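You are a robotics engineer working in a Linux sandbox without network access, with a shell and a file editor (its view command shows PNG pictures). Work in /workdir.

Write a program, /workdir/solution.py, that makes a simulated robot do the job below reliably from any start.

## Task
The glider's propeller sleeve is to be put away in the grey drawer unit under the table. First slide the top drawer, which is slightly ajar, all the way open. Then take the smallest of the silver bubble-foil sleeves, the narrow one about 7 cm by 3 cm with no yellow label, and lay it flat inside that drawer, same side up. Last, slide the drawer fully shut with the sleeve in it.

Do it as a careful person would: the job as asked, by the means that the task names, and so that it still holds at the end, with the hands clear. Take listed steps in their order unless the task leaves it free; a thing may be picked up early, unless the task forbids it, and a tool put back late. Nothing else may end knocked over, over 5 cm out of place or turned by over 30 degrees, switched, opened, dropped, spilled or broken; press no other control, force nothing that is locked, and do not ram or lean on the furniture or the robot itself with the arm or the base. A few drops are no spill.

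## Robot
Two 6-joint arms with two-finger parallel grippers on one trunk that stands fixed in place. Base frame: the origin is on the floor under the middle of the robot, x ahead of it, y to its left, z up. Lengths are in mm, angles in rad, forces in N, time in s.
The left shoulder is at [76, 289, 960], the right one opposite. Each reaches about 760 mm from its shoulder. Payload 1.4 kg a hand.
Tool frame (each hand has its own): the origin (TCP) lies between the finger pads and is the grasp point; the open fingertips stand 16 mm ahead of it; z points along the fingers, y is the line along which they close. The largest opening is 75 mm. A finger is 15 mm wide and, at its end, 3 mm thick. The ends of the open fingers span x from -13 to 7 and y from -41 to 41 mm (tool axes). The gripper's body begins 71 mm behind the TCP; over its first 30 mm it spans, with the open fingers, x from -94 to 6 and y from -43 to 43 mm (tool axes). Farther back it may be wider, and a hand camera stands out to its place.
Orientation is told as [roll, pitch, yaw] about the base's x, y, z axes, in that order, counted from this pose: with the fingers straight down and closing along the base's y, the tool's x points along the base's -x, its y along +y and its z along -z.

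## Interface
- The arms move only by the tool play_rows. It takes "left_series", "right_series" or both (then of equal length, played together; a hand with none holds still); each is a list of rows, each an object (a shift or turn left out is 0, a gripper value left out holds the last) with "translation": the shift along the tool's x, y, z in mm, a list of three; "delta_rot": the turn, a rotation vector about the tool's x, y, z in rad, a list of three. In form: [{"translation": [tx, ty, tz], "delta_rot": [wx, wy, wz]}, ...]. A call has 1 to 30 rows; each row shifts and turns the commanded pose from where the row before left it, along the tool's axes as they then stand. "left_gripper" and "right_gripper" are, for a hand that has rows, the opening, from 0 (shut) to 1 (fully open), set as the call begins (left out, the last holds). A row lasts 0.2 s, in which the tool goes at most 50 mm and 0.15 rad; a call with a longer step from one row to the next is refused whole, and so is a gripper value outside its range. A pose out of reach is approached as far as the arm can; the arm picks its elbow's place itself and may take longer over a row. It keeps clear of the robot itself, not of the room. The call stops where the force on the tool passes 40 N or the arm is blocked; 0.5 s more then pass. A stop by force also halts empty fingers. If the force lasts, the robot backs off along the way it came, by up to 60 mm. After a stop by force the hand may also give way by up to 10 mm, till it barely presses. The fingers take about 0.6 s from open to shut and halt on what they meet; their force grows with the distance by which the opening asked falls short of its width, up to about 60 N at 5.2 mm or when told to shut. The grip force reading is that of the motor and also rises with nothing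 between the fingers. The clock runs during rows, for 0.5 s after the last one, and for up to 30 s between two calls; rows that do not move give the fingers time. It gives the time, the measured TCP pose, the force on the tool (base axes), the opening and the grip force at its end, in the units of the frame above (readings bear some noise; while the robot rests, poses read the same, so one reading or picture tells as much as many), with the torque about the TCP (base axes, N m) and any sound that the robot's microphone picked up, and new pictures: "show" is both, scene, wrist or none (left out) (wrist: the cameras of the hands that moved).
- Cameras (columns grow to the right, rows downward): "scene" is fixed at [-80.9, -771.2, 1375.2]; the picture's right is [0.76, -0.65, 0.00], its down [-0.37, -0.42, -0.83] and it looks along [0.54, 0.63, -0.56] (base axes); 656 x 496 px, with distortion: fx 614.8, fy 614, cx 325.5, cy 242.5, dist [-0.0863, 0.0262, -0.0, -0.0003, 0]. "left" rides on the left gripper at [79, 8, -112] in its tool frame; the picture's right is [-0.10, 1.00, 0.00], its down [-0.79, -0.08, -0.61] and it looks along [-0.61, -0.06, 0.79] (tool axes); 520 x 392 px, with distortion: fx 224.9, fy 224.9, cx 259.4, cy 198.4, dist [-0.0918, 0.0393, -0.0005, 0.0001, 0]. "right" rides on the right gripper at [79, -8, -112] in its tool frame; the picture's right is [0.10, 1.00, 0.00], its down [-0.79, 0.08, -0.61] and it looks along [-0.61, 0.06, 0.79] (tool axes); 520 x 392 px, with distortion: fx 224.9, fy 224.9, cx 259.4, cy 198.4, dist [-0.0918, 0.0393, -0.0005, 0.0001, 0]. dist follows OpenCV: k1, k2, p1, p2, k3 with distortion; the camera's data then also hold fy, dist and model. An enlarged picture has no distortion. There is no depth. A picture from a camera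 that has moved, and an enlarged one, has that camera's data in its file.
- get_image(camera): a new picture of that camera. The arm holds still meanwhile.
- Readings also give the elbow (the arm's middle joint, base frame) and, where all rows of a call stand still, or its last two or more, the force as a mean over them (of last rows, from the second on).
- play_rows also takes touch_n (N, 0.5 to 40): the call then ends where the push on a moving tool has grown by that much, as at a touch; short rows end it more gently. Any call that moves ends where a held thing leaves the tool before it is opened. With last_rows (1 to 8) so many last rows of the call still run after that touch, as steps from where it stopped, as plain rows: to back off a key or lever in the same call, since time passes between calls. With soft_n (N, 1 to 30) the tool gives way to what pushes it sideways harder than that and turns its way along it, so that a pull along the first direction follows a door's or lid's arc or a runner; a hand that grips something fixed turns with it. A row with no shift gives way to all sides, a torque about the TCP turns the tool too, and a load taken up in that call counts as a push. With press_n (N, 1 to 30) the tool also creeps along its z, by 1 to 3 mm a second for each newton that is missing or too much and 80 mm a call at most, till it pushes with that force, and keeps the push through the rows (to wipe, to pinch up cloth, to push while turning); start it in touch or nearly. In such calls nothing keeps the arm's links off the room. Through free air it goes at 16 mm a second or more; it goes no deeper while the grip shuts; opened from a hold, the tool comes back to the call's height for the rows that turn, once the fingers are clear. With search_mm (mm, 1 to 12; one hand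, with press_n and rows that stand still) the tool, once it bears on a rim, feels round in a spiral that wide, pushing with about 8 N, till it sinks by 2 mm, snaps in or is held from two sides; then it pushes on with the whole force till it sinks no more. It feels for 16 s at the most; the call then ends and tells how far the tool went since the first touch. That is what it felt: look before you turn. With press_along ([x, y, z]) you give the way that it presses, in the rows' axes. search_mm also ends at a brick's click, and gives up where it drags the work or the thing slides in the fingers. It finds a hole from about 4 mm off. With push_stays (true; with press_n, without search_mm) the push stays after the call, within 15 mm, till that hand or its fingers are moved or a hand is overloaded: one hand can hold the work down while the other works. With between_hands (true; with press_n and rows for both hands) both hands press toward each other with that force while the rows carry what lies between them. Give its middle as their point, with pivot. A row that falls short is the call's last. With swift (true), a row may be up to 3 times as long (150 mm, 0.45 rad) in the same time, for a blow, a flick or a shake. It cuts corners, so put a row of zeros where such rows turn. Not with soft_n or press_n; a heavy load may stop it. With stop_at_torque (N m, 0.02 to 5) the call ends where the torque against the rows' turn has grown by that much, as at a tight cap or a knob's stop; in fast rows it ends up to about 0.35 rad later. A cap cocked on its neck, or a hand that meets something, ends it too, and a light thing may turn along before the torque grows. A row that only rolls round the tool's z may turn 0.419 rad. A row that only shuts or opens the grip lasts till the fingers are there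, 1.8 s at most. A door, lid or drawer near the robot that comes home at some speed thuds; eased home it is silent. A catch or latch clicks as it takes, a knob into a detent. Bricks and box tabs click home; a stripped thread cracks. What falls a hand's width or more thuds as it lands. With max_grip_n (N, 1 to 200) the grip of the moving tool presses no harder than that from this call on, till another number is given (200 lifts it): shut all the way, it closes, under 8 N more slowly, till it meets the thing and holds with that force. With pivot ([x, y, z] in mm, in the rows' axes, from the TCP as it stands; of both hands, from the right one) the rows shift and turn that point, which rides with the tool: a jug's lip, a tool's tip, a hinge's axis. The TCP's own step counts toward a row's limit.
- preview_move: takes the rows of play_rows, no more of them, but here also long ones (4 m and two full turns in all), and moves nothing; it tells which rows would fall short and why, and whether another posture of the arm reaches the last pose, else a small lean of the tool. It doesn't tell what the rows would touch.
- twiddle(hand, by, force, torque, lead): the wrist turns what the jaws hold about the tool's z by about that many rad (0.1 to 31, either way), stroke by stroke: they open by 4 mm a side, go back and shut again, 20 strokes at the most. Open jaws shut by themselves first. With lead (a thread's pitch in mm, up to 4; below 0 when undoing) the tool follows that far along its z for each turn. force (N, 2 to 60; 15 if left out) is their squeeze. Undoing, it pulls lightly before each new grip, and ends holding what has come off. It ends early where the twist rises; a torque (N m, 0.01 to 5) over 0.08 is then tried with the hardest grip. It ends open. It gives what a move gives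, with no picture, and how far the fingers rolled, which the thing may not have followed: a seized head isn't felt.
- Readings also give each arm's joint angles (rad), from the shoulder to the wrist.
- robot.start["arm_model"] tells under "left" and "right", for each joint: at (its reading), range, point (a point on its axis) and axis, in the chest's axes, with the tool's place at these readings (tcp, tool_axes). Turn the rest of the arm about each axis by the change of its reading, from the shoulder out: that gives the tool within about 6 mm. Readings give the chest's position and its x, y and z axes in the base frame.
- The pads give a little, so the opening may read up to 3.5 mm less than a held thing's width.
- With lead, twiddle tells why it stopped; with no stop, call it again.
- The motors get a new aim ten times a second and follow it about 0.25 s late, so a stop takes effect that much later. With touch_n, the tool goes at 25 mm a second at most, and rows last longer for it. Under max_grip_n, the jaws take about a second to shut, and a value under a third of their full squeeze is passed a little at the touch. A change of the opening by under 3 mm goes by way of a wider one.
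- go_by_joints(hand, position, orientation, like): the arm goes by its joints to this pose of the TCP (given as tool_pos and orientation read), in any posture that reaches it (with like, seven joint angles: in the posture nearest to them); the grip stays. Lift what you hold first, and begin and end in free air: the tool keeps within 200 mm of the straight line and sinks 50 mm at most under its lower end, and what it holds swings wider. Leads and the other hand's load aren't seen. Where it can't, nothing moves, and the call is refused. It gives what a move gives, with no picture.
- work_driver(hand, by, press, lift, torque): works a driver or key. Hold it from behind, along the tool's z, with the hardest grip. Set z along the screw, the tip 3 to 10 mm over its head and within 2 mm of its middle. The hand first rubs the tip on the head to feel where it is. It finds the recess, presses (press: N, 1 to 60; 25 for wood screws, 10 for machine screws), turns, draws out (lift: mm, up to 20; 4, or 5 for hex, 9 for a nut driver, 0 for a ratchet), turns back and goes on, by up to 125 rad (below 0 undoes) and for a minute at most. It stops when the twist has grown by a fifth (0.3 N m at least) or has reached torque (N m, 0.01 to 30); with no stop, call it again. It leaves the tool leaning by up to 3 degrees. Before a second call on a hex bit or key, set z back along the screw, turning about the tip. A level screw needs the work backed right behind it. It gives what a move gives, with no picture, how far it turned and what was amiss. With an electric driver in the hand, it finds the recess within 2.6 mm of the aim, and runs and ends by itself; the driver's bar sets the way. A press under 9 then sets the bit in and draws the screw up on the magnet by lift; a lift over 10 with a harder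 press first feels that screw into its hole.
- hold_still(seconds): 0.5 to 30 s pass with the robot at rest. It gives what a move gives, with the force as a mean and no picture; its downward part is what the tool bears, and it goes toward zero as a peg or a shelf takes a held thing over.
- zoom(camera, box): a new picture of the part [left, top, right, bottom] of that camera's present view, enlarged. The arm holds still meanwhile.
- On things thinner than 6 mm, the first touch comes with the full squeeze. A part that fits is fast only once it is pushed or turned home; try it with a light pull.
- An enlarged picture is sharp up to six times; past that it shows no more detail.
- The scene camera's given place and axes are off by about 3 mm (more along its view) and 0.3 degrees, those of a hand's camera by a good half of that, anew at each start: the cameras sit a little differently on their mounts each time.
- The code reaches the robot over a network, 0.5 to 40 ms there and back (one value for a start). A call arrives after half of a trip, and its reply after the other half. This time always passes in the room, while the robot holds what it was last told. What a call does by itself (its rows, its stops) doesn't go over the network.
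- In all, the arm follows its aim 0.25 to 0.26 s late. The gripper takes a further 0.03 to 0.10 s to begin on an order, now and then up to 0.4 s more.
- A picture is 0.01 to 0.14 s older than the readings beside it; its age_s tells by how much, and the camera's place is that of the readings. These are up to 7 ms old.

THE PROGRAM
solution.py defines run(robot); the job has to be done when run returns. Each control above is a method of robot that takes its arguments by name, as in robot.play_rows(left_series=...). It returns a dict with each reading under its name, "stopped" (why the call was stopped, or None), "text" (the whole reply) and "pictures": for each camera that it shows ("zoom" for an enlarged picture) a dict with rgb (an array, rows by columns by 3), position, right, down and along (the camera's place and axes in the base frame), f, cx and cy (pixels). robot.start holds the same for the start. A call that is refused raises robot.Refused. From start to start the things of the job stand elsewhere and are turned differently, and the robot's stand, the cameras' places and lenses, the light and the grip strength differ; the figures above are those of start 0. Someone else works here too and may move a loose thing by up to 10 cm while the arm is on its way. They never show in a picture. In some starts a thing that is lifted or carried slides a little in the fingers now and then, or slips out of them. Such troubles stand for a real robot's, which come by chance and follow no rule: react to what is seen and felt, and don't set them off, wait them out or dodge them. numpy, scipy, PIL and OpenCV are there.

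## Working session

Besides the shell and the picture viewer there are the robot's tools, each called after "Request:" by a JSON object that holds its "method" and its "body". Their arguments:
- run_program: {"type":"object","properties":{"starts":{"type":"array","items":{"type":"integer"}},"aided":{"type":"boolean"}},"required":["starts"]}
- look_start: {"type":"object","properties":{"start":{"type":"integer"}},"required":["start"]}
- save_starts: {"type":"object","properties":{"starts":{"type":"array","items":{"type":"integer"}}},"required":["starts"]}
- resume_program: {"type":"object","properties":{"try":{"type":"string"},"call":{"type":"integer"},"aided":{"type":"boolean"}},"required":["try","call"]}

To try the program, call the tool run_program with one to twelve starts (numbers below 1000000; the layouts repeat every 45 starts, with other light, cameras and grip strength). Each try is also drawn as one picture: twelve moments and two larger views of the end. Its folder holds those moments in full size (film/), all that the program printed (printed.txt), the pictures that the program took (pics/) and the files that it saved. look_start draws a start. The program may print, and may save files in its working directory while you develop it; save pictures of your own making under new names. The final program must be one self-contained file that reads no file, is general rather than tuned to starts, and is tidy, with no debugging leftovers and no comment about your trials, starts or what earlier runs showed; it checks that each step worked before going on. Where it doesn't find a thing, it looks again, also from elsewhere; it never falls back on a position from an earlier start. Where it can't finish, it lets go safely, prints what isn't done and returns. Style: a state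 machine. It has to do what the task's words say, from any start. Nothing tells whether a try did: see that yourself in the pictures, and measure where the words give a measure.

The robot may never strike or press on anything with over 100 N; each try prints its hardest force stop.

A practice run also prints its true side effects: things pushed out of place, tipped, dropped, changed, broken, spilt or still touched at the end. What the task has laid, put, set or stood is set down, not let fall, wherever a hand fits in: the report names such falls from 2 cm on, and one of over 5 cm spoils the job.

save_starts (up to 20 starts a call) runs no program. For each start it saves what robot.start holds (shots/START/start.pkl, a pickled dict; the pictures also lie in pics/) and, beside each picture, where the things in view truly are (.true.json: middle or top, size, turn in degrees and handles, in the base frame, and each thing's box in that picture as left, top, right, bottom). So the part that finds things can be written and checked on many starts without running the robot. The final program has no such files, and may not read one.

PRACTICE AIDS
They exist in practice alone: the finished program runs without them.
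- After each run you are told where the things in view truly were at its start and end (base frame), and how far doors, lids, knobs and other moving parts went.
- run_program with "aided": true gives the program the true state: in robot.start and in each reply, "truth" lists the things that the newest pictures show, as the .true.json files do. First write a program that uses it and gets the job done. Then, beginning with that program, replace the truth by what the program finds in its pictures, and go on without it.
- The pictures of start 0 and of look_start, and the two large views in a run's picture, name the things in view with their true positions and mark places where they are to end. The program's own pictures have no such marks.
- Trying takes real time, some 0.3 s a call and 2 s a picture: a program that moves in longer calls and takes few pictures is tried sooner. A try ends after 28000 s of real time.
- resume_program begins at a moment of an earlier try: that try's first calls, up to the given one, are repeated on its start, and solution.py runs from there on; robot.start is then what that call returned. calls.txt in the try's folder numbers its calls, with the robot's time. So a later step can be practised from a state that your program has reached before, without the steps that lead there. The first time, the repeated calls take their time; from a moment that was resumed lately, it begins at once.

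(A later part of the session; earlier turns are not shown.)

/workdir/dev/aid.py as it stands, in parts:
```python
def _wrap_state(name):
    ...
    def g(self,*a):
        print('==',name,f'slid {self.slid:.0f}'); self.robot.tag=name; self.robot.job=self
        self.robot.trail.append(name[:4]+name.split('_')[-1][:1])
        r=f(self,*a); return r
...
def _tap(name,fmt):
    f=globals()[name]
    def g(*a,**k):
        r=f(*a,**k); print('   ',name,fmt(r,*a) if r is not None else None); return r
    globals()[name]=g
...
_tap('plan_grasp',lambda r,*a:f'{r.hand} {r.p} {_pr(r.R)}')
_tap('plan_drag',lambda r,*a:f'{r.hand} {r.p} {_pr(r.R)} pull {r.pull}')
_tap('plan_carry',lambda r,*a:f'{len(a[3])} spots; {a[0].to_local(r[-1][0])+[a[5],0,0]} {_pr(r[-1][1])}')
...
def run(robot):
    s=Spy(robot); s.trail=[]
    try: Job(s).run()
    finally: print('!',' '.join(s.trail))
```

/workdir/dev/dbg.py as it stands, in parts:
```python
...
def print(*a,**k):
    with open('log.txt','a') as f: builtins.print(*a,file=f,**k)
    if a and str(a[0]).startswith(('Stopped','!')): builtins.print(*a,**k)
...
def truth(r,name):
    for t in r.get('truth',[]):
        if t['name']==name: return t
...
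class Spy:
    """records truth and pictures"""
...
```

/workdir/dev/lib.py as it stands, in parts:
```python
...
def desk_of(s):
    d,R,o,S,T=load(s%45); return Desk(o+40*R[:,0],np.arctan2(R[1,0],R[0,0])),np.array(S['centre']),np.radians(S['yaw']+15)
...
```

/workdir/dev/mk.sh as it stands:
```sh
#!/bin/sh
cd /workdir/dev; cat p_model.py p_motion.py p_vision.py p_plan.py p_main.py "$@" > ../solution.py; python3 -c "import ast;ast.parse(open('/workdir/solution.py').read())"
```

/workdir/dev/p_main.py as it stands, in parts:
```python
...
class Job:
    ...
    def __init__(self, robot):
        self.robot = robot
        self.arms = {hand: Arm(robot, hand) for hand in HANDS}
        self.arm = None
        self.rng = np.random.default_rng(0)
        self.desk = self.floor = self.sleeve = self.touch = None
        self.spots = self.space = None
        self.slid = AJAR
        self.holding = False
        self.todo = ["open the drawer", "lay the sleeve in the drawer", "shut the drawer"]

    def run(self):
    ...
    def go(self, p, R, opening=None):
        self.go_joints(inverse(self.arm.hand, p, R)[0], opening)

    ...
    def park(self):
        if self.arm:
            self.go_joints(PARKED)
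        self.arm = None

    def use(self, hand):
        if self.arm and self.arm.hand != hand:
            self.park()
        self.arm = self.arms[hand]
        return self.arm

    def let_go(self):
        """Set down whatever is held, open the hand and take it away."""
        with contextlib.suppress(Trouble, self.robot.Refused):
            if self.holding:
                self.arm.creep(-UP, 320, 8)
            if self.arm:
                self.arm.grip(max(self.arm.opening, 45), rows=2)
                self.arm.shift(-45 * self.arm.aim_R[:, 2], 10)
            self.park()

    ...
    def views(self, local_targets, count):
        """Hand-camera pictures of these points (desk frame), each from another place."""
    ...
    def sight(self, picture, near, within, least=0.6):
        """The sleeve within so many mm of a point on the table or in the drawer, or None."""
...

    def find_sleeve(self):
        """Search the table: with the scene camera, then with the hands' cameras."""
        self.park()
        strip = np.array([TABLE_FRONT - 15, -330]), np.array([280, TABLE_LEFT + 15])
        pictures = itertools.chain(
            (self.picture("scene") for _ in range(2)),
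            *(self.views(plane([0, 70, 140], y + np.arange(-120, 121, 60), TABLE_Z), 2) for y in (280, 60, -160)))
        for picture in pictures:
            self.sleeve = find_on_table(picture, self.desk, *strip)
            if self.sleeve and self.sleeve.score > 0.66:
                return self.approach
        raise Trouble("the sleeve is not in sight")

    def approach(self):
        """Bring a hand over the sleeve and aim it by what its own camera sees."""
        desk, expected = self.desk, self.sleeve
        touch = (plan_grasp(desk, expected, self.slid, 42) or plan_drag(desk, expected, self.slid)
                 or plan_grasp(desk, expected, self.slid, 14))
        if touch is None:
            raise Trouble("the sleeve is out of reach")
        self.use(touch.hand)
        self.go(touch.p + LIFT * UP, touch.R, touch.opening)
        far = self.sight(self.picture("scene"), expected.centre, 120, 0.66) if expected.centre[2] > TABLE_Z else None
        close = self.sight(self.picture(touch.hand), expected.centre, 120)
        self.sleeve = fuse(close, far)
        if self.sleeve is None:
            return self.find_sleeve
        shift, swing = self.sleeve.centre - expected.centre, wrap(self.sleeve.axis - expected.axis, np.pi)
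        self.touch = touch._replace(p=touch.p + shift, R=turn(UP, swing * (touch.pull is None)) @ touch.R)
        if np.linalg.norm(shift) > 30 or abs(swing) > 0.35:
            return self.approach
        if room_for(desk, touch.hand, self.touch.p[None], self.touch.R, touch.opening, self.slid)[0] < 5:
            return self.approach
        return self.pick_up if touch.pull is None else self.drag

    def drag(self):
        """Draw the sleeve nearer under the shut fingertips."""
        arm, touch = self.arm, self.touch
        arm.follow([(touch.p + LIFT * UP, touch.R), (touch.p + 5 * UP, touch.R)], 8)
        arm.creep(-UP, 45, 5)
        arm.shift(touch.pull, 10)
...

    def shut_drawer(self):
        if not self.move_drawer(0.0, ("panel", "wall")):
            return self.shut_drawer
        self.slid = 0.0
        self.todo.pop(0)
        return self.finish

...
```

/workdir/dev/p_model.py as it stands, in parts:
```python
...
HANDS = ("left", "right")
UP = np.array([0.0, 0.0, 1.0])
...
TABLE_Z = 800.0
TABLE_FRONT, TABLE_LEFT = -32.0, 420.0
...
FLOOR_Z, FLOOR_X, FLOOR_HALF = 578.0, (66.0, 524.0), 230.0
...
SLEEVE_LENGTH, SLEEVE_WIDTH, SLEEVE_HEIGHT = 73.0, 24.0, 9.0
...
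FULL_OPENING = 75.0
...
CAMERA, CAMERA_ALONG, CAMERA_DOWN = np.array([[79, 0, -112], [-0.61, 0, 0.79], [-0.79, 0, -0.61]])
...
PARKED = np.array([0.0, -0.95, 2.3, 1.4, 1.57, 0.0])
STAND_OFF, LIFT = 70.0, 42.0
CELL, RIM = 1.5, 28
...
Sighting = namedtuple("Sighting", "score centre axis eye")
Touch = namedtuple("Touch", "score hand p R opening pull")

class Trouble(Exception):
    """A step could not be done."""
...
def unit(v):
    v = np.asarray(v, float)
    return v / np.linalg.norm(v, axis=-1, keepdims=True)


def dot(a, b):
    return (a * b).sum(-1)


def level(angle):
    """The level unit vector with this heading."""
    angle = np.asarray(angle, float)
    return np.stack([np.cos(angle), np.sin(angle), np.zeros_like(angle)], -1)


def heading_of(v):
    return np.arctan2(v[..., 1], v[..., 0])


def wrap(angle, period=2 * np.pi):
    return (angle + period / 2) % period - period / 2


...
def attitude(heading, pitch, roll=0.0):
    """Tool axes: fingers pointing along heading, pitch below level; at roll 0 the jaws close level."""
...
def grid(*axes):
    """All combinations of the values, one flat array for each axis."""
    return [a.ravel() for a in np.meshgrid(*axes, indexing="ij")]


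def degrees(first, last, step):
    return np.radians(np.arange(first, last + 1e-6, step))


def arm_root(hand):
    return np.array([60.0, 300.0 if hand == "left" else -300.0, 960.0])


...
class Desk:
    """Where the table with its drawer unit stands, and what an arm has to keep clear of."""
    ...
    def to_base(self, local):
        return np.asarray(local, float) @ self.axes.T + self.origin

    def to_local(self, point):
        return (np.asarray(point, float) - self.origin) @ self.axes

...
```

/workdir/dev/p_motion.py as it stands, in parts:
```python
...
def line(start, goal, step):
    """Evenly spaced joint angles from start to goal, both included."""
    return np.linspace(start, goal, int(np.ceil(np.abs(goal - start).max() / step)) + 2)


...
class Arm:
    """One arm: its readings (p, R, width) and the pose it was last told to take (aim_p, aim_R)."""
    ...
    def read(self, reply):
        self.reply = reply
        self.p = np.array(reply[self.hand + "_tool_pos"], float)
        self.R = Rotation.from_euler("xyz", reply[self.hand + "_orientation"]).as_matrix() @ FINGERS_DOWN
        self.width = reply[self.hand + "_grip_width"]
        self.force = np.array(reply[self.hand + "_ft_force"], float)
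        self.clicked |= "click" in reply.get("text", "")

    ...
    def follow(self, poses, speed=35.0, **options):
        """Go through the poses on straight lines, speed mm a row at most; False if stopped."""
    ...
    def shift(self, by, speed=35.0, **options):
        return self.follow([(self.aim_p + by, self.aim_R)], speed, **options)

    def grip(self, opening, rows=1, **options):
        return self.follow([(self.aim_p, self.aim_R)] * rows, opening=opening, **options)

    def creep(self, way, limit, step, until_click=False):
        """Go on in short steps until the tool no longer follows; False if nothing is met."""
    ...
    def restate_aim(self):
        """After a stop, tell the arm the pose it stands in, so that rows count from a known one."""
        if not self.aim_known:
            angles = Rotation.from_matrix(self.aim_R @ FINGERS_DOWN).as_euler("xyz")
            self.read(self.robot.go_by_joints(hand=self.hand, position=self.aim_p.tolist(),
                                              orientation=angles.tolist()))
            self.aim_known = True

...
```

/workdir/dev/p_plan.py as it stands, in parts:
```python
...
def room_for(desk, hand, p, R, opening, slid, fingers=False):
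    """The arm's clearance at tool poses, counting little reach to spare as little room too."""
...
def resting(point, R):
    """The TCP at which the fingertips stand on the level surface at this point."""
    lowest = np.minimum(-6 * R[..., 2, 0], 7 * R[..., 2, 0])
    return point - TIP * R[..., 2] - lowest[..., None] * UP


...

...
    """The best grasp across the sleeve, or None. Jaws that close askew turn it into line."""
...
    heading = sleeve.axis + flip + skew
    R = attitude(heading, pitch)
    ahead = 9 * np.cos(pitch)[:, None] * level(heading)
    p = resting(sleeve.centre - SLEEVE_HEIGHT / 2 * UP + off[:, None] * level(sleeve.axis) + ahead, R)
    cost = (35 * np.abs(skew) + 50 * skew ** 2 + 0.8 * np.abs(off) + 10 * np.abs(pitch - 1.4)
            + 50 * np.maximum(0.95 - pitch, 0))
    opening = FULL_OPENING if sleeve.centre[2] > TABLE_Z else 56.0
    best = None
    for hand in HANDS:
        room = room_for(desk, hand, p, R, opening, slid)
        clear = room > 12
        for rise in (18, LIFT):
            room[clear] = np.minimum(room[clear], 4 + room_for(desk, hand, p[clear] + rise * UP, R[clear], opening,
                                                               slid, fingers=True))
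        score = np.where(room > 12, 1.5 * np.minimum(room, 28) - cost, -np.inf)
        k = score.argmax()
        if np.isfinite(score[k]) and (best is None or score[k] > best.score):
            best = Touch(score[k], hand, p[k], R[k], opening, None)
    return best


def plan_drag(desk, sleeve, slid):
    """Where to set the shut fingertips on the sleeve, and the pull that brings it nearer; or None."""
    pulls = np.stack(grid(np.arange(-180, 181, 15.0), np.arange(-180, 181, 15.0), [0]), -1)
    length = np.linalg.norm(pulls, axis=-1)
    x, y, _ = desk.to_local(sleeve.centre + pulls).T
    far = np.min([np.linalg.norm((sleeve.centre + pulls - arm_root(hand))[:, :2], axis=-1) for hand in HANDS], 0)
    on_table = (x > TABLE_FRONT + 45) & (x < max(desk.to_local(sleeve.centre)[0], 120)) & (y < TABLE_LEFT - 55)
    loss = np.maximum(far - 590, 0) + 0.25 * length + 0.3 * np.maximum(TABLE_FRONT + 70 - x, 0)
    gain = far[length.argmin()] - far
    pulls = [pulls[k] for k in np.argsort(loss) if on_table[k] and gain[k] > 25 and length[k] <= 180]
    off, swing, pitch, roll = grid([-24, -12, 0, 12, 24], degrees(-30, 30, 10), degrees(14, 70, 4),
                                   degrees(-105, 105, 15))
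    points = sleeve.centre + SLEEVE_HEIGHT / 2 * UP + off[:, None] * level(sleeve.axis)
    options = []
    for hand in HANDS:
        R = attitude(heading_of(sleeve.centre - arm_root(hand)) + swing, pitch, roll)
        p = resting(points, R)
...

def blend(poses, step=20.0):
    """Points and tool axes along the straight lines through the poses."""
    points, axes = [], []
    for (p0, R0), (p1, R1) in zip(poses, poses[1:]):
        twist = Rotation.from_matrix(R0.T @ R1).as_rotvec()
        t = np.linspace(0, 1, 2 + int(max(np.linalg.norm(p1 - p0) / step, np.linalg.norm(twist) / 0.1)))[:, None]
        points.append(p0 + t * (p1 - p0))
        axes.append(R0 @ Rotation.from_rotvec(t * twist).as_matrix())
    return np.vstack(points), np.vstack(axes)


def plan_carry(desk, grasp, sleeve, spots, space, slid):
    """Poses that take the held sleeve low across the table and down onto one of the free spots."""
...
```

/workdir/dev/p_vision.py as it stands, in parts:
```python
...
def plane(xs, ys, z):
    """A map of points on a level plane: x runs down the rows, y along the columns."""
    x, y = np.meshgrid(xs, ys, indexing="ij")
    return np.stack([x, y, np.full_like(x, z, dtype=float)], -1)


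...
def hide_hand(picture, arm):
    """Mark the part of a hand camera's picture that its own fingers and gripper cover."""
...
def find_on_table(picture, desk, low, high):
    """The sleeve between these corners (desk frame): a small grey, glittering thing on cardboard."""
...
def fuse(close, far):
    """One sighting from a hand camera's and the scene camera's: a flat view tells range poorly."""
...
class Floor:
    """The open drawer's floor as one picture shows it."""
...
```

View /tmp/a.png

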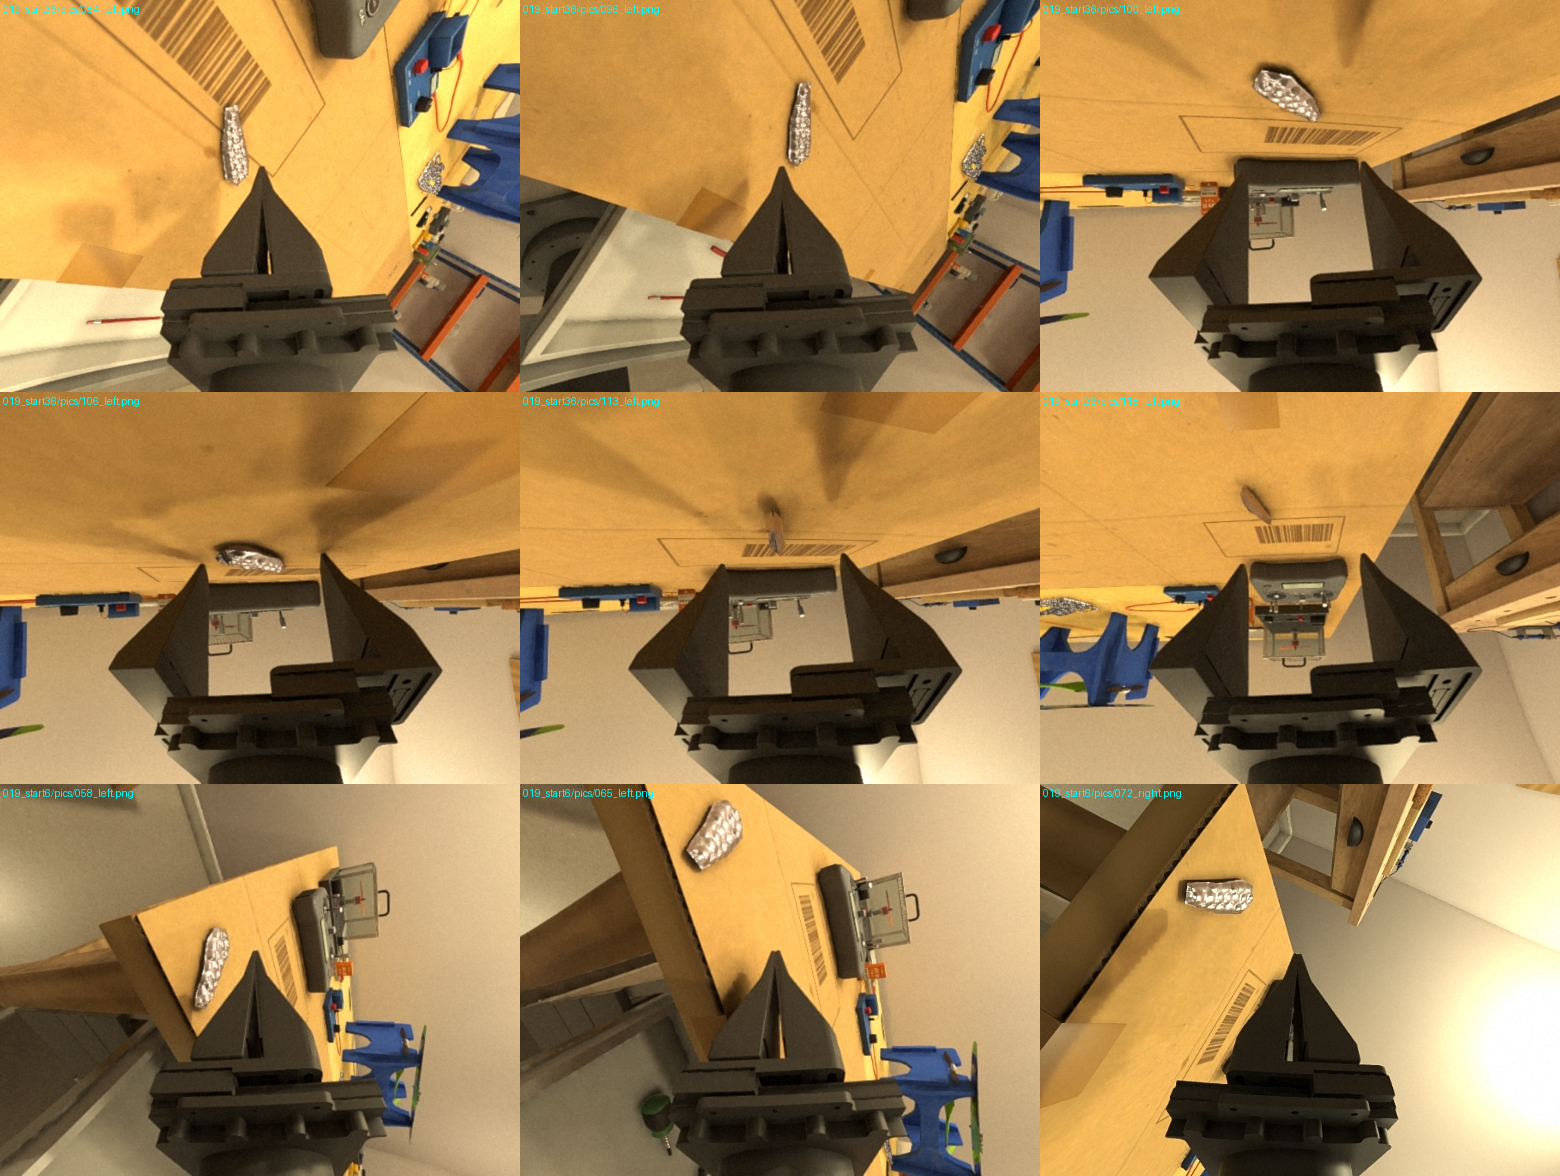

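```bash
cd /workdir/runs; sed -n 80,112p 019_start36/calls.txt | cut -c1-150; grep -A12 "== pick_up" 019_start9/log.txt | cut -c1-170; cat ../dev/x2.py
```

```text
80 112.4 s get_image
81 112.7 s get_image
82 114.8 s play_rows
83 115.5 s play_rows
84 116.3 s play_rows
85 117.0 s play_rows
86 117.9 s play_rows
87 117.9 s get_image
88 123.4 s play_rows
89 125.0 s play_rows
90 127.0 s play_rows
91 127.7 s play_rows
92 127.7 s get_image
93 128.0 s get_image
94 133.2 s play_rows
95 133.2 s get_image
96 133.8 s get_image
97 138.9 s play_rows
98 138.9 s get_image
99 141.4 s play_rows
100 141.4 s get_image
101 146.4 s play_rows
102 146.4 s get_image
103 150.2 s play_rows
104 150.2 s get_image
105 155.3 s play_rows
106 159.4 s play_rows
107 159.4 s get_image
108 164.0 s play_rows
109 170.2 s play_rows
110 170.2 s get_image
111 171.6 s play_rows
112 173.2 s play_rows
== pick_up slid 445
  7r l t=101.2 p=[700.4 179.7 828.1] err=[ 0.6  0.9 11.7] rot=[-0.  -0.1 -0.3] F=[7.5 0.  5.2] w=75.0 gf=0.1 
  1r l t=101.9 p=[700.4 179.9 827.6] err=[ 0.6  1.1 16.2] rot=[-0.  -0.1 -0.3] F=[ 4.6 -1.5  6.2] w=75.0 gf=0.1 
  1r l t=102.6 p=[700.4 179.8 827.3] err=[ 0.6  1.  20.9] rot=[-0.1 -0.3 -0.3] F=[ 6.2 -0.3  7.2] w=74.8 gf=0.1 
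  pic 78 pick_up ['left'] ([690.0, 183.0, 804.0], -12.0, 0) 445.0
    match_sleeve 0.84 [719.1 177.6 804.5] 172 elev 17
  1r l t=107.3 p=[705.3 176.  826.5] err=[ 5.5 -2.8 20.1] rot=[-0.9 -1.8 -0.3] F=[-3.5 -0.1  2.3] w=16.2 gf=6.8 
  6r l t=109.0 p=[701.  176.8 863.3] err=[ 1.2 -2.   4.9] rot=[-0.6 -0.5 -0.3] F=[-8.2  1.4 -0.2] w=16.2 gf=7.6 
== lay_down slid 445
    plan_carry 57 spots; [265.4 128.4 594.6] head -8 pitch 48 roll 0
  28r l t=115.8 p=[414.4  29.7 642.3] err=[-0.6  0.1  2.7] rot=[-0.1  0.3 -0. ] F=[-2.4  1.5  3.6] w=16.2 gf=7.8 
  6r l t=117.5 p=[415.4  29.5 600.7] err=[ 0.4 -0.1  6.1] rot=[-0.1  0.2  0. ] F=[-2.9  3.6  7. ] w=16.2 gf=7.1 
  1r l t=118.2 p=[417.   28.8 600.1] err=[ 2.  -0.8 10.5] rot=[ 0.2 -0.4  0.2] F=[-7.3  4.9 13.2] w=16.2 gf=7.1 
def run(robot):
    robot=Spy(robot)
    hand=min(HANDS,key=lambda h:robot.start[h+'_grip_width'])
    A=Arm(robot,hand)
    D,c,ax={'left':(Desk((496.3,-270.3),-np.pi/4),[763,-16,804.],164),'right':(Desk((567.3,-128.3),-np.pi/4),[731,3,804.],57)}[hand]
    g=plan_grasp(D,np.array(c),np.radians(ax),445)
    A.aim_p,A.aim_R=g.p+LIFT*UP,g.R
    x,y=grid(np.arange(120,400,30.),[130,160]); spots=np.stack([x,y,0*x+FLOOR_Z],-1)
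    path=plan_carry(D,g,spots)
    def rel(tag):
        t=truth(robot.get_image(camera=hand),'padded propeller sleeve')
        print('!',tag,A.reply['time_s'],D.to_local(A.p),t and ((np.array(t['centre'])-A.p)@A.R,t['yaw'],t['tilt'],t['centre']),'w',A.width,A.reply[hand+'_finger_force'],(A.reply['stopped'] or '')[:50])
    P,R=blend([(A.aim_p,A.aim_R)]+path[:-1],28)
    for p,r in zip(P[1:],R[1:]):
        if np.linalg.norm(p-A.aim_p)<1: continue
        ok=A.follow([(p,r)],15); rel('m')
        if not ok: break
```

```bash
cd /workdir/dev; cat > x4.py <<'E'

def run(robot):
    robot=Spy(robot)
    A=Arm(robot,'left'); A.aim_known=False; A.restate_aim(); A.opening=0
    def sl():
        t=truth(robot.get_image(camera='left'),'padded propeller sleeve'); return np.array(t['centre']),t['yaw']+15,t['tilt']
    R0=A.aim_R
    for name,pull,extra,pitch,roll in [('in',[-45,27,0],0,54,90),('out',[45,-27,0],10,54,90),('in',[-45,27,0],10,54,90),('out',[45,-27,0],10,34,90),('in',[-45,27,0],0,34,90),('side',[-27,-45,0],8,34,90)]:
        R=attitude(np.radians(-25),np.radians(pitch),np.radians(roll))
        c,y,t=sl(); p=resting(c+4.5*UP,R)
        A.follow([(p+LIFT*UP,R)],15)
        s=find_on_table(hide_hand(robot.get_image(camera='left')['pictures']['left'],A),Desk((592,-90),0),c-[592+80,-90+80,0],c-[592-80,-90-80,0])
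        p=resting(s.centre+4.5*UP,R)
        A.follow([(p+LIFT*UP,R)],15); p=p-(A.p-A.aim_p)*[1,1,0]
        A.follow([(p+5*UP,R)],8); A.creep(-UP,45,5); A.shift(-extra*UP)
        c0=sl()[0]; p0=A.p; out=[]
        for k in range(3):
            A.shift(np.array(pull)/3,8); c,y,t=sl()
            out.append(f'hand {(A.p-p0).round()} sl {(c-c0)[:2]} y{y:.0f} t{t} ez{A.p[2]-A.aim_p[2]:.0f}')
        print('!',name,extra,pitch,'contact',round(p0[2]-p[2]),*out,sep=' | ')
        A.shift(60*UP,10)
E
./mk.sh dbg.py x4.py
```

```text
(no output)
```

Request:
{"method": "resume_program", "body": {"try": "019_start36", "call": 68, "aided": true}}

```text
start 36: the program ran to its end; ended at 183 s after 123 calls; force stops 1, the hardest at 40 N; side effects: none; picture: runs/020_start36/film.png
truly, at the start (base frame, mm): top table drawer unit drawer middle [787.0, -90.0, 588.0], slid to 40.0 (shut 0.0, open 445.0); padded propeller sleeve middle [717.0, 113.0, 804.0], turned 35.0 degrees
truly, at the end (base frame, mm): top table drawer unit drawer middle [391.0, -90.0, 588.0], slid to 436.0 (shut 0.0, open 445.0); padded propeller sleeve middle [781.0, 80.0, 804.0], turned 36.0 degrees; top table drawer unit drawer inside top [452.0, -90.0, 578.0], turned -90.0 degrees; calibrate button middle [864.0, 120.0, 842.0], slid to -0.0 (shut 0.0, open 2.0); aileron stick middle [918.0, 130.0, 854.0], turned to -0.0 degrees (shut -28.0, open 28.0); radio transmitter middle [954.0, 180.0, 826.0], turned -90.0 degrees; transmitter power switch middle [922.0, 186.0, 849.0], slid to 0.0 (shut 0.0, open 12.0); flap switch middle [953.0, 114.0, 855.0], turned to -18.0 degrees (shut -18.0, open 18.0); throttle stick middle [909.0, 230.0, 851.0], turned to -28.0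 degrees (shut -28.0, open 28.0); servo tester switch middle [961.0, -34.0, 825.0], slid to 0.0 (shut 0.0, open 12.0); stubby screwdriver middle [593.0, -4.0, 595.0], turned -97.0 degrees; rate switch middle [953.0, 246.0, 855.0], turned to -18.0 degrees (shut -18.0, open 18.0); servo tester middle [985.0, -80.0, 822.0], turned -90.0 degrees; servo tester knob middle [967.0, -114.0, 826.0], turned to 0.0 degrees (shut -70.0, open 70.0); extension lead plug middle [1003.0, -80.0, 825.0], turned -90.0 degrees; battery pack middle [1050.0, 30.0, 836.0], turned -86.0 degrees
truly, parts that move: top table drawer unit drawer slides from 0 (shut) to 445 (open) mm: 40 at the start, 39.9 to 436 on the way, 436 at the end; second table drawer unit drawer slides from 0 (shut) to 445 (open) mm: 0 at the start, 0 to 0 on the way, 0 at the end; third table drawer unit drawer slides from 0 (shut) to 445 (open) mm: 0 at the start, 0 to 0 on the way, 0 at the end; calibrate button slides from 0 (shut) to 2 (open) mm: -0 at the start, -0 to -0 on the way, -0 at the end; aileron stick turns from -28 (shut) to 28 (open) degrees: -0 at the start, -0 to -0 on the way, -0 at the end; transmitter power switch slides from 0 (shut) to 12 (open) mm: 0 at the start, 0 to 0 on the way, 0 at the end; throttle stick turns from -28 (shut) to 28 (open) degrees: -28 at the start, -28 to -28 on the way, -28 at the end; flap switch turns from -18 (shut) to 18 (open) degrees: -18 at the start, -18 to -18 on the way, -18 at the end
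! | in | 0 | 54 | contact | -3 | hand [-6.  4.  0.] sl [-5.  2.] y47 t1 ez22 | hand [-23.  14.  -8.] sl [-4.  1.] y50 t0 ez14 | hand [-39.  21.  -8.] sl [-4.  1.] y50 t0 ez13
! | out | 10 | 54 | contact | -13 | hand [ 6. -4.  4.] sl [ 7. -4.] y47 t0 ez0 | hand [ 21. -10.   8.] sl [13. -7.] y49 t2 ez4 | hand [ 28. -14.  -2.] sl [ 21. -10.] y51 t0 ez0
! | in | 10 | 54 | contact | -6 | hand [-10.   5.  -5.] sl [ 2. -1.] y50 t0 ez16 | hand [-24.  12.  -4.] sl [ 2. -1.] y50 t0 ez16 | hand [-39.  20.  -5.] sl [ 2. -1.] y50 t0 ez16
! | out | 10 | 34 | contact | -4 | hand [16. -8.  0.] sl [16. -7.] y51 t0 ez36 | hand [ 31. -17.   1.] sl [ 31. -15.] y51 t0 ez37 | hand [ 35. -21. -10.] sl [ 38. -19.] y51 t0 ez0
! | in | 0 | 34 | contact | -2 | hand [-13.   7.  -8.] sl [-1.  0.] y51 t0 ez10 | hand [-27.  15.  -8.] sl [-1.  0.] y51 t0 ez10 | hand [-42.  23.  -8.] sl [-1.  0.] y51 t0 ez10
! | side | 8 | 34 | contact | -12 | hand [-1. -5.  0.] sl [0. 0.] y51 t0 ez27 | hand [-5. -9.  1.] sl [0. 0.] y51 t0 ez27 | hand [-12. -20.   0.] sl [0. 0.] y51 t0 ez27
```

```bash
cd /workdir/dev; cat > x4.py <<'E'

def run(robot):
    robot=Spy(robot)
    A=Arm(robot,'left'); A.aim_known=False; A.restate_aim(); A.opening=0
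    def sl():
        t=truth(robot.get_image(camera='left'),'padded propeller sleeve'); return np.array(t['centre']),t['yaw']+15,t['tilt']
    for name,ang,beyond,pitch,roll,ease in [('in',165,30,30,90,8),('out',-15,26,50,90,8),('in',165,30,46,90,8),('out',-15,26,50,90,8),('in',165,6,30,90,0),('out',-15,26,50,90,8),('in',165,30,30,90,0)]:
        R=attitude(np.radians(-15),np.radians(pitch),np.radians(roll)); way=level(np.radians(ang))
        c,y,t=sl()
        if t>20: break
        p=resting(c-4.5*UP-beyond*way,R)
        A.follow([(p+LIFT*UP,R)],15)
        s=find_on_table(hide_hand(robot.get_image(camera='left')['pictures']['left'],A),Desk((592,-90),0),c-[592+80,-90+80,0],c-[592-80,-90-80,0])
        p=resting(s.centre-4.5*UP-beyond*way,R)
        A.follow([(p+LIFT*UP,R)],15); p=p-(A.p-A.aim_p)*[1,1,0]
        A.follow([(p+5*UP,R)],8); A.creep(-UP,45,5); A.shift(ease*UP)
        c0=sl()[0]; p0=A.p; out=[]
        for k in range(3):
            A.shift(way*27,8); c,y,t=sl()
            out.append(f'hand {(A.p-p0).round()} sl {(c-c0)[:2]} y{y:.0f} t{t} ez{A.p[2]-A.aim_p[2]:.0f}')
        print('!',name,beyond,pitch,'contact',round(p0[2]-p[2]),*out,sep=' | ')
        A.shift(60*UP,10)
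E
./mk.sh dbg.py x4.py
```

```text
(no output)
```

Request:
{"method": "resume_program", "body": {"try": "019_start36", "call": 68, "aided": true}}

```text
start 36: the program ran to its end; ended at 189 s after 126 calls; force stops 3, the hardest at 40 N; side effects: none; picture: runs/021_start36/film.png
truly, at the start (base frame, mm): top table drawer unit drawer middle [787.0, -90.0, 588.0], slid to 40.0 (shut 0.0, open 445.0); padded propeller sleeve middle [717.0, 113.0, 804.0], turned 35.0 degrees
truly, at the end (base frame, mm): top table drawer unit drawer middle [391.0, -90.0, 588.0], slid to 436.0 (shut 0.0, open 445.0); padded propeller sleeve middle [592.0, 143.0, 804.0], turned 57.0 degrees; top table drawer unit drawer inside top [452.0, -90.0, 578.0], turned -90.0 degrees; calibrate button middle [864.0, 120.0, 842.0], slid to -0.0 (shut 0.0, open 2.0); stubby screwdriver middle [593.0, -4.0, 595.0], turned -97.0 degrees; radio transmitter middle [954.0, 180.0, 826.0], turned -90.0 degrees; aileron stick middle [918.0, 130.0, 854.0], turned to -0.0 degrees (shut -28.0, open 28.0); throttle stick middle [909.0, 230.0, 851.0], turned to -28.0 degrees (shut -28.0, open 28.0); transmitter power switch middle [922.0, 186.0, 849.0], slid to 0.0 (shut 0.0, open 12.0); flap switch middle [953.0, 114.0, 855.0], turned to -18.0 degrees (shut -18.0, open 18.0); rate switch middle [953.0, 246.0, 855.0], turned to -18.0 degrees (shut -18.0, open 18.0); servo tester switch middle [961.0, -34.0, 825.0], slid to 0.0 (shut 0.0, open 12.0); pliers middle [431.0, -143.0, 586.0], turned -102.0 degrees; marker pen middle [585.0, -182.0, 587.0], turned -116.0 degrees; servo tester middle [985.0, -80.0, 822.0], turned -90.0 degrees; servo tester knob middle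 [967.0, -114.0, 826.0], turned to 0.0 degrees (shut -70.0, open 70.0)
truly, parts that move: top table drawer unit drawer slides from 0 (shut) to 445 (open) mm: 40 at the start, 40 to 436 on the way, 436 at the end; calibrate button slides from 0 (shut) to 2 (open) mm: -0 at the start, -0 to -0 on the way, -0 at the end; aileron stick turns from -28 (shut) to 28 (open) degrees: -0 at the start, -0 to -0 on the way, -0 at the end; transmitter power switch slides from 0 (shut) to 12 (open) mm: 0 at the start, 0 to 0 on the way, 0 at the end; throttle stick turns from -28 (shut) to 28 (open) degrees: -28 at the start, -28 to -28 on the way, -28 at the end; flap switch turns from -18 (shut) to 18 (open) degrees: -18 at the start, -18 to -18 on the way, -18 at the end; rate switch turns from -18 (shut) to 18 (open) degrees: -18 at the start, -18 to -18 on the way, -18 at the end; servo tester switch slides from 0 (shut) to 12 (open) mm: 0 at the start, 0 to 0 on the way, 0 at the end
! | in | 30 | 30 | contact | 1 | hand [-23.   8.   0.] sl [-21.   6.] y51 t0 ez8 | hand [-48.  15.   0.] sl [-45.  13.] y53 t0 ez8 | hand [-75.  22.   0.] sl [-70.  19.] y54 t0 ez8
! | out | 26 | 50 | contact | -2 | hand [10. -4.  6.] sl [ 6. -2.] y53 t0 ez0 | hand [ 32. -11.   5.] sl [25. -6.] y67 t14 ez-1 | hand [ 60. -19.   6.] sl [ 52. -11.] y80 t3 ez1
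! | in | 30 | 46 | contact | 0 | hand [-21.   6.  -0.] sl [-12.   3.] y81 t0 ez2 | hand [-46.  14.  -1.] sl [-37.   8.] y81 t0 ez1 | hand [-73.  20.  -1.] sl [-65.  13.] y81 t0 ez1
! | out | 26 | 50 | contact | -1 | hand [22. -8.  0.] sl [14. -5.] y75 t0 ez6 | hand [ 31. -12.   1.] sl [24. -8.] y75 t0 ez0 | hand [ 59. -20.   8.] sl [ 41. -13.] y79 t0 ez7
! | in | 6 | 30 | contact | 6 | hand [-20.   6.  -1.] sl [-16.   4.] y79 t0 ez11 | hand [-47.  13.  -1.] sl [-41.  11.] y78 t0 ez11 | hand [-75.  20.  -8.] sl [-48.  13.] y77 t0 ez3
! | out | 26 | 50 | contact | -2 | hand [21. -8.  0.] sl [11. -4.] y75 t0 ez10 | hand [ 47. -15.   0.] sl [ 37. -12.] y75 t0 ez11 | hand [ 57. -18.   2.] sl [ 46. -14.] y75 t0 ez0
! | in | 30 | 30 | contact | 0 | hand [-19.   5.   0.] sl [-18.   5.] y75 t0 ez15 | hand [-45.  12.   0.] sl [-44.  11.] y73 t0 ez15 | hand [-71.  19.   0.] sl [-69.  18.] y72 t0 ez15
```

```bash
cd /workdir/dev; python3 - <<'E'
p=open('p_plan.py').read()
i=p.index('def plan_grasp'); j=p.index('def blend')
p=p[:i]+'''def plan_grasp(desk, sleeve, slid, flattest):
    """The best grasp across the sleeve, or None. Jaws that close askew turn it into line."""
    skew, flip, pitch, off = grid(degrees(-42, 42, 6), [0, np.pi], degrees(flattest, 110, 4), [-8, 0, 8])
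    heading = sleeve.axis + flip + skew
    R = attitude(heading, pitch)
    ahead = 9 * np.cos(pitch)[:, None] * level(heading)
    p = resting(sleeve.centre - SLEEVE_HEIGHT / 2 * UP + off[:, None] * level(sleeve.axis) + ahead, R)
    cost = (35 * np.abs(skew) + 50 * skew ** 2 + 0.8 * np.abs(off) + 10 * np.abs(pitch - 1.4)
            + 50 * np.maximum(0.95 - pitch, 0))
    opening = FULL_OPENING if sleeve.centre[2] > TABLE_Z else 56.0
    best = None
    for hand in HANDS:
        room = room_for(desk, hand, p, R, opening, slid)
        clear = room > 12
        for rise in (18, LIFT):
            above = room_for(desk, hand, p[clear] + rise * UP, R[clear], opening, slid, fingers=True)
            room[clear] = np.minimum(room[clear], above + 4)
        score = np.where(room > 12, 1.5 * np.minimum(room, 28) - cost, -np.inf)
        k = score.argmax()
        if np.isfinite(score[k]) and (best is None or score[k] > best.score):
            eye_height = (p[k] + R[k] @ CAMERA - sleeve.centre)[2]
            rise = max(LIFT, 150 * np.tan(min(0.42, pitch[k] + 0.02)) - eye_height)
            best = Touch(score[k], hand, p[k], R[k], rise, opening, None)
    return best


def plan_rake(desk, sleeve, slid, share):
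    """Where to set the shut fingertips down behind the sleeve, and the pull that brings it nearer; or None.

    With a share under 1 they come down on its far slope instead of on the table.
    """
    lengths = np.arange(0, 171, 10.0)
    swing, pitch, roll = grid(degrees(-30, 30, 10), degrees(28, 58, 6), np.radians([-105, -90, -75, 0, 75, 90, 105]))
    best = None
    for way in level(degrees(0, 345, 15)):
        goals = sleeve.centre + lengths[:, None] * way
        x, y, _ = desk.to_local(goals).T
        far = np.min([np.linalg.norm((goals - arm_root(hand))[:, :2], axis=-1) for hand in HANDS], 0)
        allowed = ((x >= min(TABLE_FRONT + 45, x[0])) & (x < max(x[0], 120)) & (y <= max(TABLE_LEFT - 50, y[0]))
                   & (far < far[0] - 25))
        loss = np.maximum(far - 590, 0) + 0.25 * lengths + 0.3 * np.maximum(TABLE_FRONT + 70 - x, 0)
        if not allowed.any():
            continue
        n = np.where(allowed, loss, np.inf).argmin()
        lengthwise = abs(dot(way, level(sleeve.axis)))
        extent = np.hypot(SLEEVE_LENGTH * lengthwise, SLEEVE_WIDTH * np.sqrt(1 - lengthwise ** 2)) / 2
        start = sleeve.centre - SLEEVE_HEIGHT / 2 * UP - share * (extent + 16) * way
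        pull = (lengths[n] + 8 * share) * way
        for hand in HANDS:
            heading = heading_of(sleeve.centre - arm_root(hand)) + swing
            R = attitude(heading, pitch, roll)
            p = resting(start, R)
            room = np.min([room_for(desk, hand, p + t * pull, R, 0, slid) for t in (0, 0.5, 1)], 0)
            trailing = -dot(level(heading), way)
            score = np.minimum(room, 25) + 10 * trailing - loss[n] - 40 * lengthwise ** 2
            score[(room < 11) | (trailing < -0.1)] = -np.inf
            k = score.argmax()
            if np.isfinite(score[k]) and (best is None or score[k] > best.score):
                best = Touch(score[k], hand, p[k], R[k], LIFT, 0.0, pull)
    return best


def plan_touch(desk, sleeve, slid):
    """The surest next move: a steep grasp, else raking the sleeve nearer, else a flat grasp; or None."""
    if sleeve.centre[2] < TABLE_Z:
        return plan_grasp(desk, sleeve, slid, 46)
    return (plan_grasp(desk, sleeve, slid, 46) or plan_rake(desk, sleeve, slid, 1.0)
            or plan_grasp(desk, sleeve, slid, 14) or plan_rake(desk, sleeve, slid, 0.6)
            or plan_rake(desk, sleeve, slid, 0.2))


'''+p[j:]
open('p_plan.py','w').write(p)
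m=open('p_model.py').read()
m=m.replace('"score hand p R opening pull"','"score hand p R rise opening pull"')
open('p_model.py','w').write(m)
E
cat > t_plan.py <<'E'
from lib import *
import time,sys
from multiprocessing import Pool
pr=lambda R:f'p{np.degrees(np.arcsin(-R[2,2])):.0f} r{np.degrees(np.arctan2(R[2,1],-R[2,0])):.0f}'
def one(s):
    desk,c,ax=desk_of(s); sl=Sighting(1,c,ax,None); t0=time.time(); out=f'{s} '
    slid=427 if s in (7,29,30,42) else 445
    x,y=grid(np.arange(120,330,21.),[130,150,170]); spots=desk.to_base(np.stack([x-slid,y,0*x+FLOOR_Z],-1))
    for n in range(4):
        g=plan_touch(desk,sl,slid)
        if g is None: return out+'NONE'
        if g.pull is None: break
        out+=f'rake {g.hand[0]} {pr(g.R)} beyond {np.linalg.norm((g.p+16*g.R[:,2]-sl.centre)[:2]):.0f} pull {(g.pull@desk.axes)[:2].round()} | '
        sl=sl._replace(centre=sl.centre+g.pull-8*unit(g.pull))
    else: return out+'LOOP'
    out+=f'grasp {g.hand[0]} {pr(g.R)} skew {np.degrees(wrap(heading_of(g.R[:,2])-ax,np.pi)):.0f} rise {g.rise:.0f} '
    w=plan_carry(desk,g,sl,spots,0*x+70,slid)
    out+=' NO CARRY' if w is None else f'lay {(desk.to_local(w[-1][0])+[slid,0,0])[:2].round()} {pr(w[-1][1])}'
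    return out+f' {time.time()-t0:.1f}s'
if __name__=='__main__':
  with Pool(2) as P:
    for o in P.map(one,[0,1,2,4,5,6,8,11,15,17,20,21,26,28,32,33,35,36,37,39,41,43]): print(o)
E
python3 t_plan.py
```

```text
0 grasp l p54 r0 skew 0 rise 42 lay [300. 149.] p54 r0 0.7s
1 rake r p40 r-90 beyond 30 pull [ -28. -104.] | grasp r p46 r0 skew -0 rise 42 lay [299. 128.] p48 r0 0.8s
2 rake l p34 r90 beyond 28 pull [-37.  10.] | rake l p28 r0 beyond 33 pull [-38.   0.] | grasp l p22 r0 skew -30 rise 87 lay [277. 148.] p48 r0 0.7s
4 rake l p28 r-75 beyond 31 pull [  -0. -168.] | grasp r p46 r0 skew 12 rise 42 lay [299. 165.] p48 r0 0.7s
5 grasp l p46 r0 skew 6 rise 42 lay [299. 132.] p48 r0 0.7s
6 grasp r p14 r0 skew 18 rise 84 lay [302. 162.] p48 r0 0.7s
8 rake l p40 r-90 beyond 35 pull [-56.  15.] | grasp l p46 r0 skew 24 rise 42 lay [298. 132.] p48 r0 1.2s
11 grasp r p46 r0 skew 0 rise 42 lay [311. 160.] p48 r0 0.6s
15 rake l p34 r-90 beyond 35 pull [-68. -39.] | grasp l p46 r0 skew 12 rise 42 lay [277. 131.] p48 r0 0.8s
17 rake l p28 r-75 beyond 51 pull [  -0. -168.] | grasp r p54 r0 skew 0 rise 42 lay [225. 121.] p54 r0 0.5s
20 grasp l p14 r0 skew -36 rise 84 lay [300. 164.] p48 r0 0.7s
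21 rake l p40 r-90 beyond 29 pull [-68.   0.] | grasp l p46 r0 skew 18 rise 42 lay [298. 131.] p48 r0 1.3s
26 rake l p40 r90 beyond 31 pull [-83.  83.] | grasp l p50 r0 skew 0 rise 42 lay [278. 147.] p50 r0 1.5s
28 grasp l p46 r0 skew -12 rise 42 lay [298. 149.] p48 r0 0.5s
32 grasp l p46 r0 skew 6 rise 42 lay [299. 132.] p48 r0 0.6s
33 rake l p40 r90 beyond 34 pull [-74. 128.] | grasp l p58 r0 skew 0 rise 42 lay [301. 149.] p58 r0 1.6s
35 rake r p34 r-90 beyond 37 pull [ 76. -76.] | rake r p34 r90 beyond 48 pull [-83. -83.] | grasp r p58 r0 skew 0 rise 42 lay [307. 142.] p58 r0 1.1s
36 rake l p40 r75 beyond 29 pull [-94.  54.] | grasp l p50 r0 skew -12 rise 42 lay [301. 164.] p50 r0 1.2s
37 grasp l p46 r0 skew 0 rise 42 lay [298. 132.] p48 r0 0.6s
39 grasp l p46 r0 skew 0 rise 42 lay [299. 132.] p48 r0 0.8s
41 grasp l p46 r0 skew 36 rise 42 lay [299. 133.] p48 r0 0.7s
43 grasp l p46 r0 skew 0 rise 42 lay [299. 146.] p48 r0 0.5s
```

```bash
cd /workdir/dev; python3 - <<'E'
m=open('p_main.py').read()
i=m.index('    def find_sleeve(self):'); j=m.index('    def shut_drawer')
m=m[:i]+'''    def find_sleeve(self):
        """Search the table: with the scene camera, then with the hands' cameras."""
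        self.park()
        strip = np.array([TABLE_FRONT - 15, -330]), np.array([280, TABLE_LEFT + 15])
        pictures = itertools.chain(
            (self.picture("scene") for _ in range(2)),
            *(self.views(plane([0, 70, 140], y + np.arange(-120, 121, 60), TABLE_Z), 2) for y in (280, 60, -160)))
        for picture in pictures:
            self.sleeve = find_on_table(picture, self.desk, *strip)
            if self.sleeve and self.sleeve.score > 0.66:
                return self.approach
        raise Trouble("the sleeve is not in sight")

    def approach(self):
        """Bring a hand over the sleeve and aim it by what the cameras see from there."""
        expected = self.sleeve
        self.touch = touch = plan_touch(self.desk, expected, self.slid)
        if touch is None:
            raise Trouble("the sleeve is out of reach")
        self.use(touch.hand)
        self.go(touch.p + touch.rise * UP, touch.R, touch.opening)
        far = self.sight(self.picture("scene"), expected.centre, 120, 0.66) if expected.centre[2] > TABLE_Z else None
        seen = fuse(self.sight(self.picture(touch.hand), expected.centre, 120), far)
        if seen is None:
            return self.find_sleeve
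        return self.touch_down if self.correct_aim(seen) else self.approach

    def touch_down(self):
        """Set the fingertips down by the sleeve, and look once more: now the surface's height is sure."""
        arm, touch = self.arm, self.touch
        arm.follow([(touch.p + 28 * UP, touch.R), (touch.p, touch.R)], 8)
        arm.creep(-UP, 40, 5)
        onward = self.pick_up if touch.pull is None else self.rake
        if (touch.p + touch.R @ CAMERA - self.sleeve.centre)[2] < 18:
            return onward
        picture = self.picture(touch.hand)
        picture["position"] = picture["position"] + touch.p - arm.p
        seen = self.sight(picture, self.sleeve.centre, 100)
        self.corrections += 1
        if seen is None or np.linalg.norm(seen.centre - self.sleeve.centre) < 8 + 4 * self.corrections:
            self.corrections = 0
            return onward
        arm.follow([(touch.p + 28 * UP, touch.R)], 10)
        return self.touch_down if self.correct_aim(seen) else self.approach

    def rake(self):
        """Draw the sleeve nearer with the shut fingertips."""
        arm, touch = self.arm, self.touch
        arm.shift(7 * UP)
        arm.shift(touch.pull, 9)
        arm.follow([(arm.aim_p - 10 * unit(touch.pull) + 20 * UP, touch.R),
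                    (touch.p + touch.pull + 70 * UP, touch.R)], 10)
        self.sleeve = self.sight(self.picture(touch.hand), self.sleeve.centre + touch.pull / 2, 150)
        return self.approach if self.sleeve else self.find_sleeve

    def pick_up(self):
        """Close the jaws on the sleeve, no farther than would tip it on edge, and lift it."""
        arm, touch = self.arm, self.touch
        arm.shift(5 * UP)
        arm.grip(PINCH, rows=8, max_grip_n=10)
        self.holding = True
        if self.still_holds():
            arm.follow([(touch.p + LIFT * UP, touch.R)], 10)
        if self.still_holds():
            return self.lay_down
        arm.grip(touch.opening)
        arm.follow([(touch.p + touch.rise * UP, touch.R)], 10)
        return self.approach

    def lay_down(self):
        arm = self.arm
        path = plan_carry(self.desk, self.touch, self.sleeve, self.spots, self.space, self.slid)
        if path is None:
            raise Trouble("there is no way into the drawer for the sleeve")
        p, R = path[-1]
        if not arm.follow(path[:-1], 22) and self.still_holds():
            self.go(*path[-2])
        if self.still_holds():
            arm.follow([(p, R)], 8)
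        if not self.still_holds():
            return self.search_drawer
        arm.creep(-UP, 45, 5)
        arm.grip(50, rows=3)
        self.holding = False
        arm.follow([(p + 70 * UP, R)], 10)
        self.sleeve = self.sight(self.picture(arm.hand), p, 50, 0.5)
        if self.sleeve is None:
            return self.search_drawer
        self.todo.pop(0)
        return self.shut_drawer

    def search_drawer(self):
        """The sleeve has left the hand: look for it in the drawer, else on the table."""
        for picture in self.views(plane(np.arange(100, 431, 55) - self.slid, np.arange(-200, 201, 50), FLOOR_Z), 3):
            self.sleeve = Floor(picture, self.desk, self.slid).find_sleeve()
            if self.sleeve.score > 0.5:
                return self.approach
        return self.find_sleeve

'''+m[j:]
m=m.replace('''    def let_go(self):''','''    def correct_aim(self, seen):
        """Move the planned touch along with the sleeve; False if it has to be planned anew."""
        shift, swing = seen.centre - self.sleeve.centre, wrap(seen.axis - self.sleeve.axis, np.pi)
        touch = self.touch._replace(p=self.touch.p + shift)
        room = room_for(self.desk, touch.hand, touch.p[None], touch.R, touch.opening, self.slid)[0]
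        self.sleeve, self.touch = seen, touch
        return np.linalg.norm(shift) < 30 and abs(swing) < 0.3 and room > 5

    def still_holds(self):
        self.holding = self.holding and PINCH + 1.5 < self.arm.width < 33
        return self.holding

    def let_go(self):''')
m=m.replace("        self.holding = False\n        self.todo = [","        self.holding = False\n        self.corrections = 0\n        self.todo = [")
open('p_main.py','w').write(m)
m=open('p_model.py').read()
m=m.replace("STAND_OFF, LIFT = 70.0, 42.0","STAND_OFF, LIFT, PINCH = 70.0, 42.0, 13.0")
open('p_model.py','w').write(m)
a=open('aid.py').read()
a=a.replace("_tap('plan_drag'","_tap('plan_rake'").replace("name[:4]+name.split('_')[-1][:1]","name[:4]")
a=a.replace("    finally: print('!',' '.join(s.trail))","    finally: print('!',' '.join(k+(str(n) if n>1 else '') for k,n in ((k,len(list(g))) for k,g in itertools.groupby(s.trail))))")
open('aid.py','w').write(a)
E
./mk.sh dbg.py aid.py
```

```text
(no output)
```

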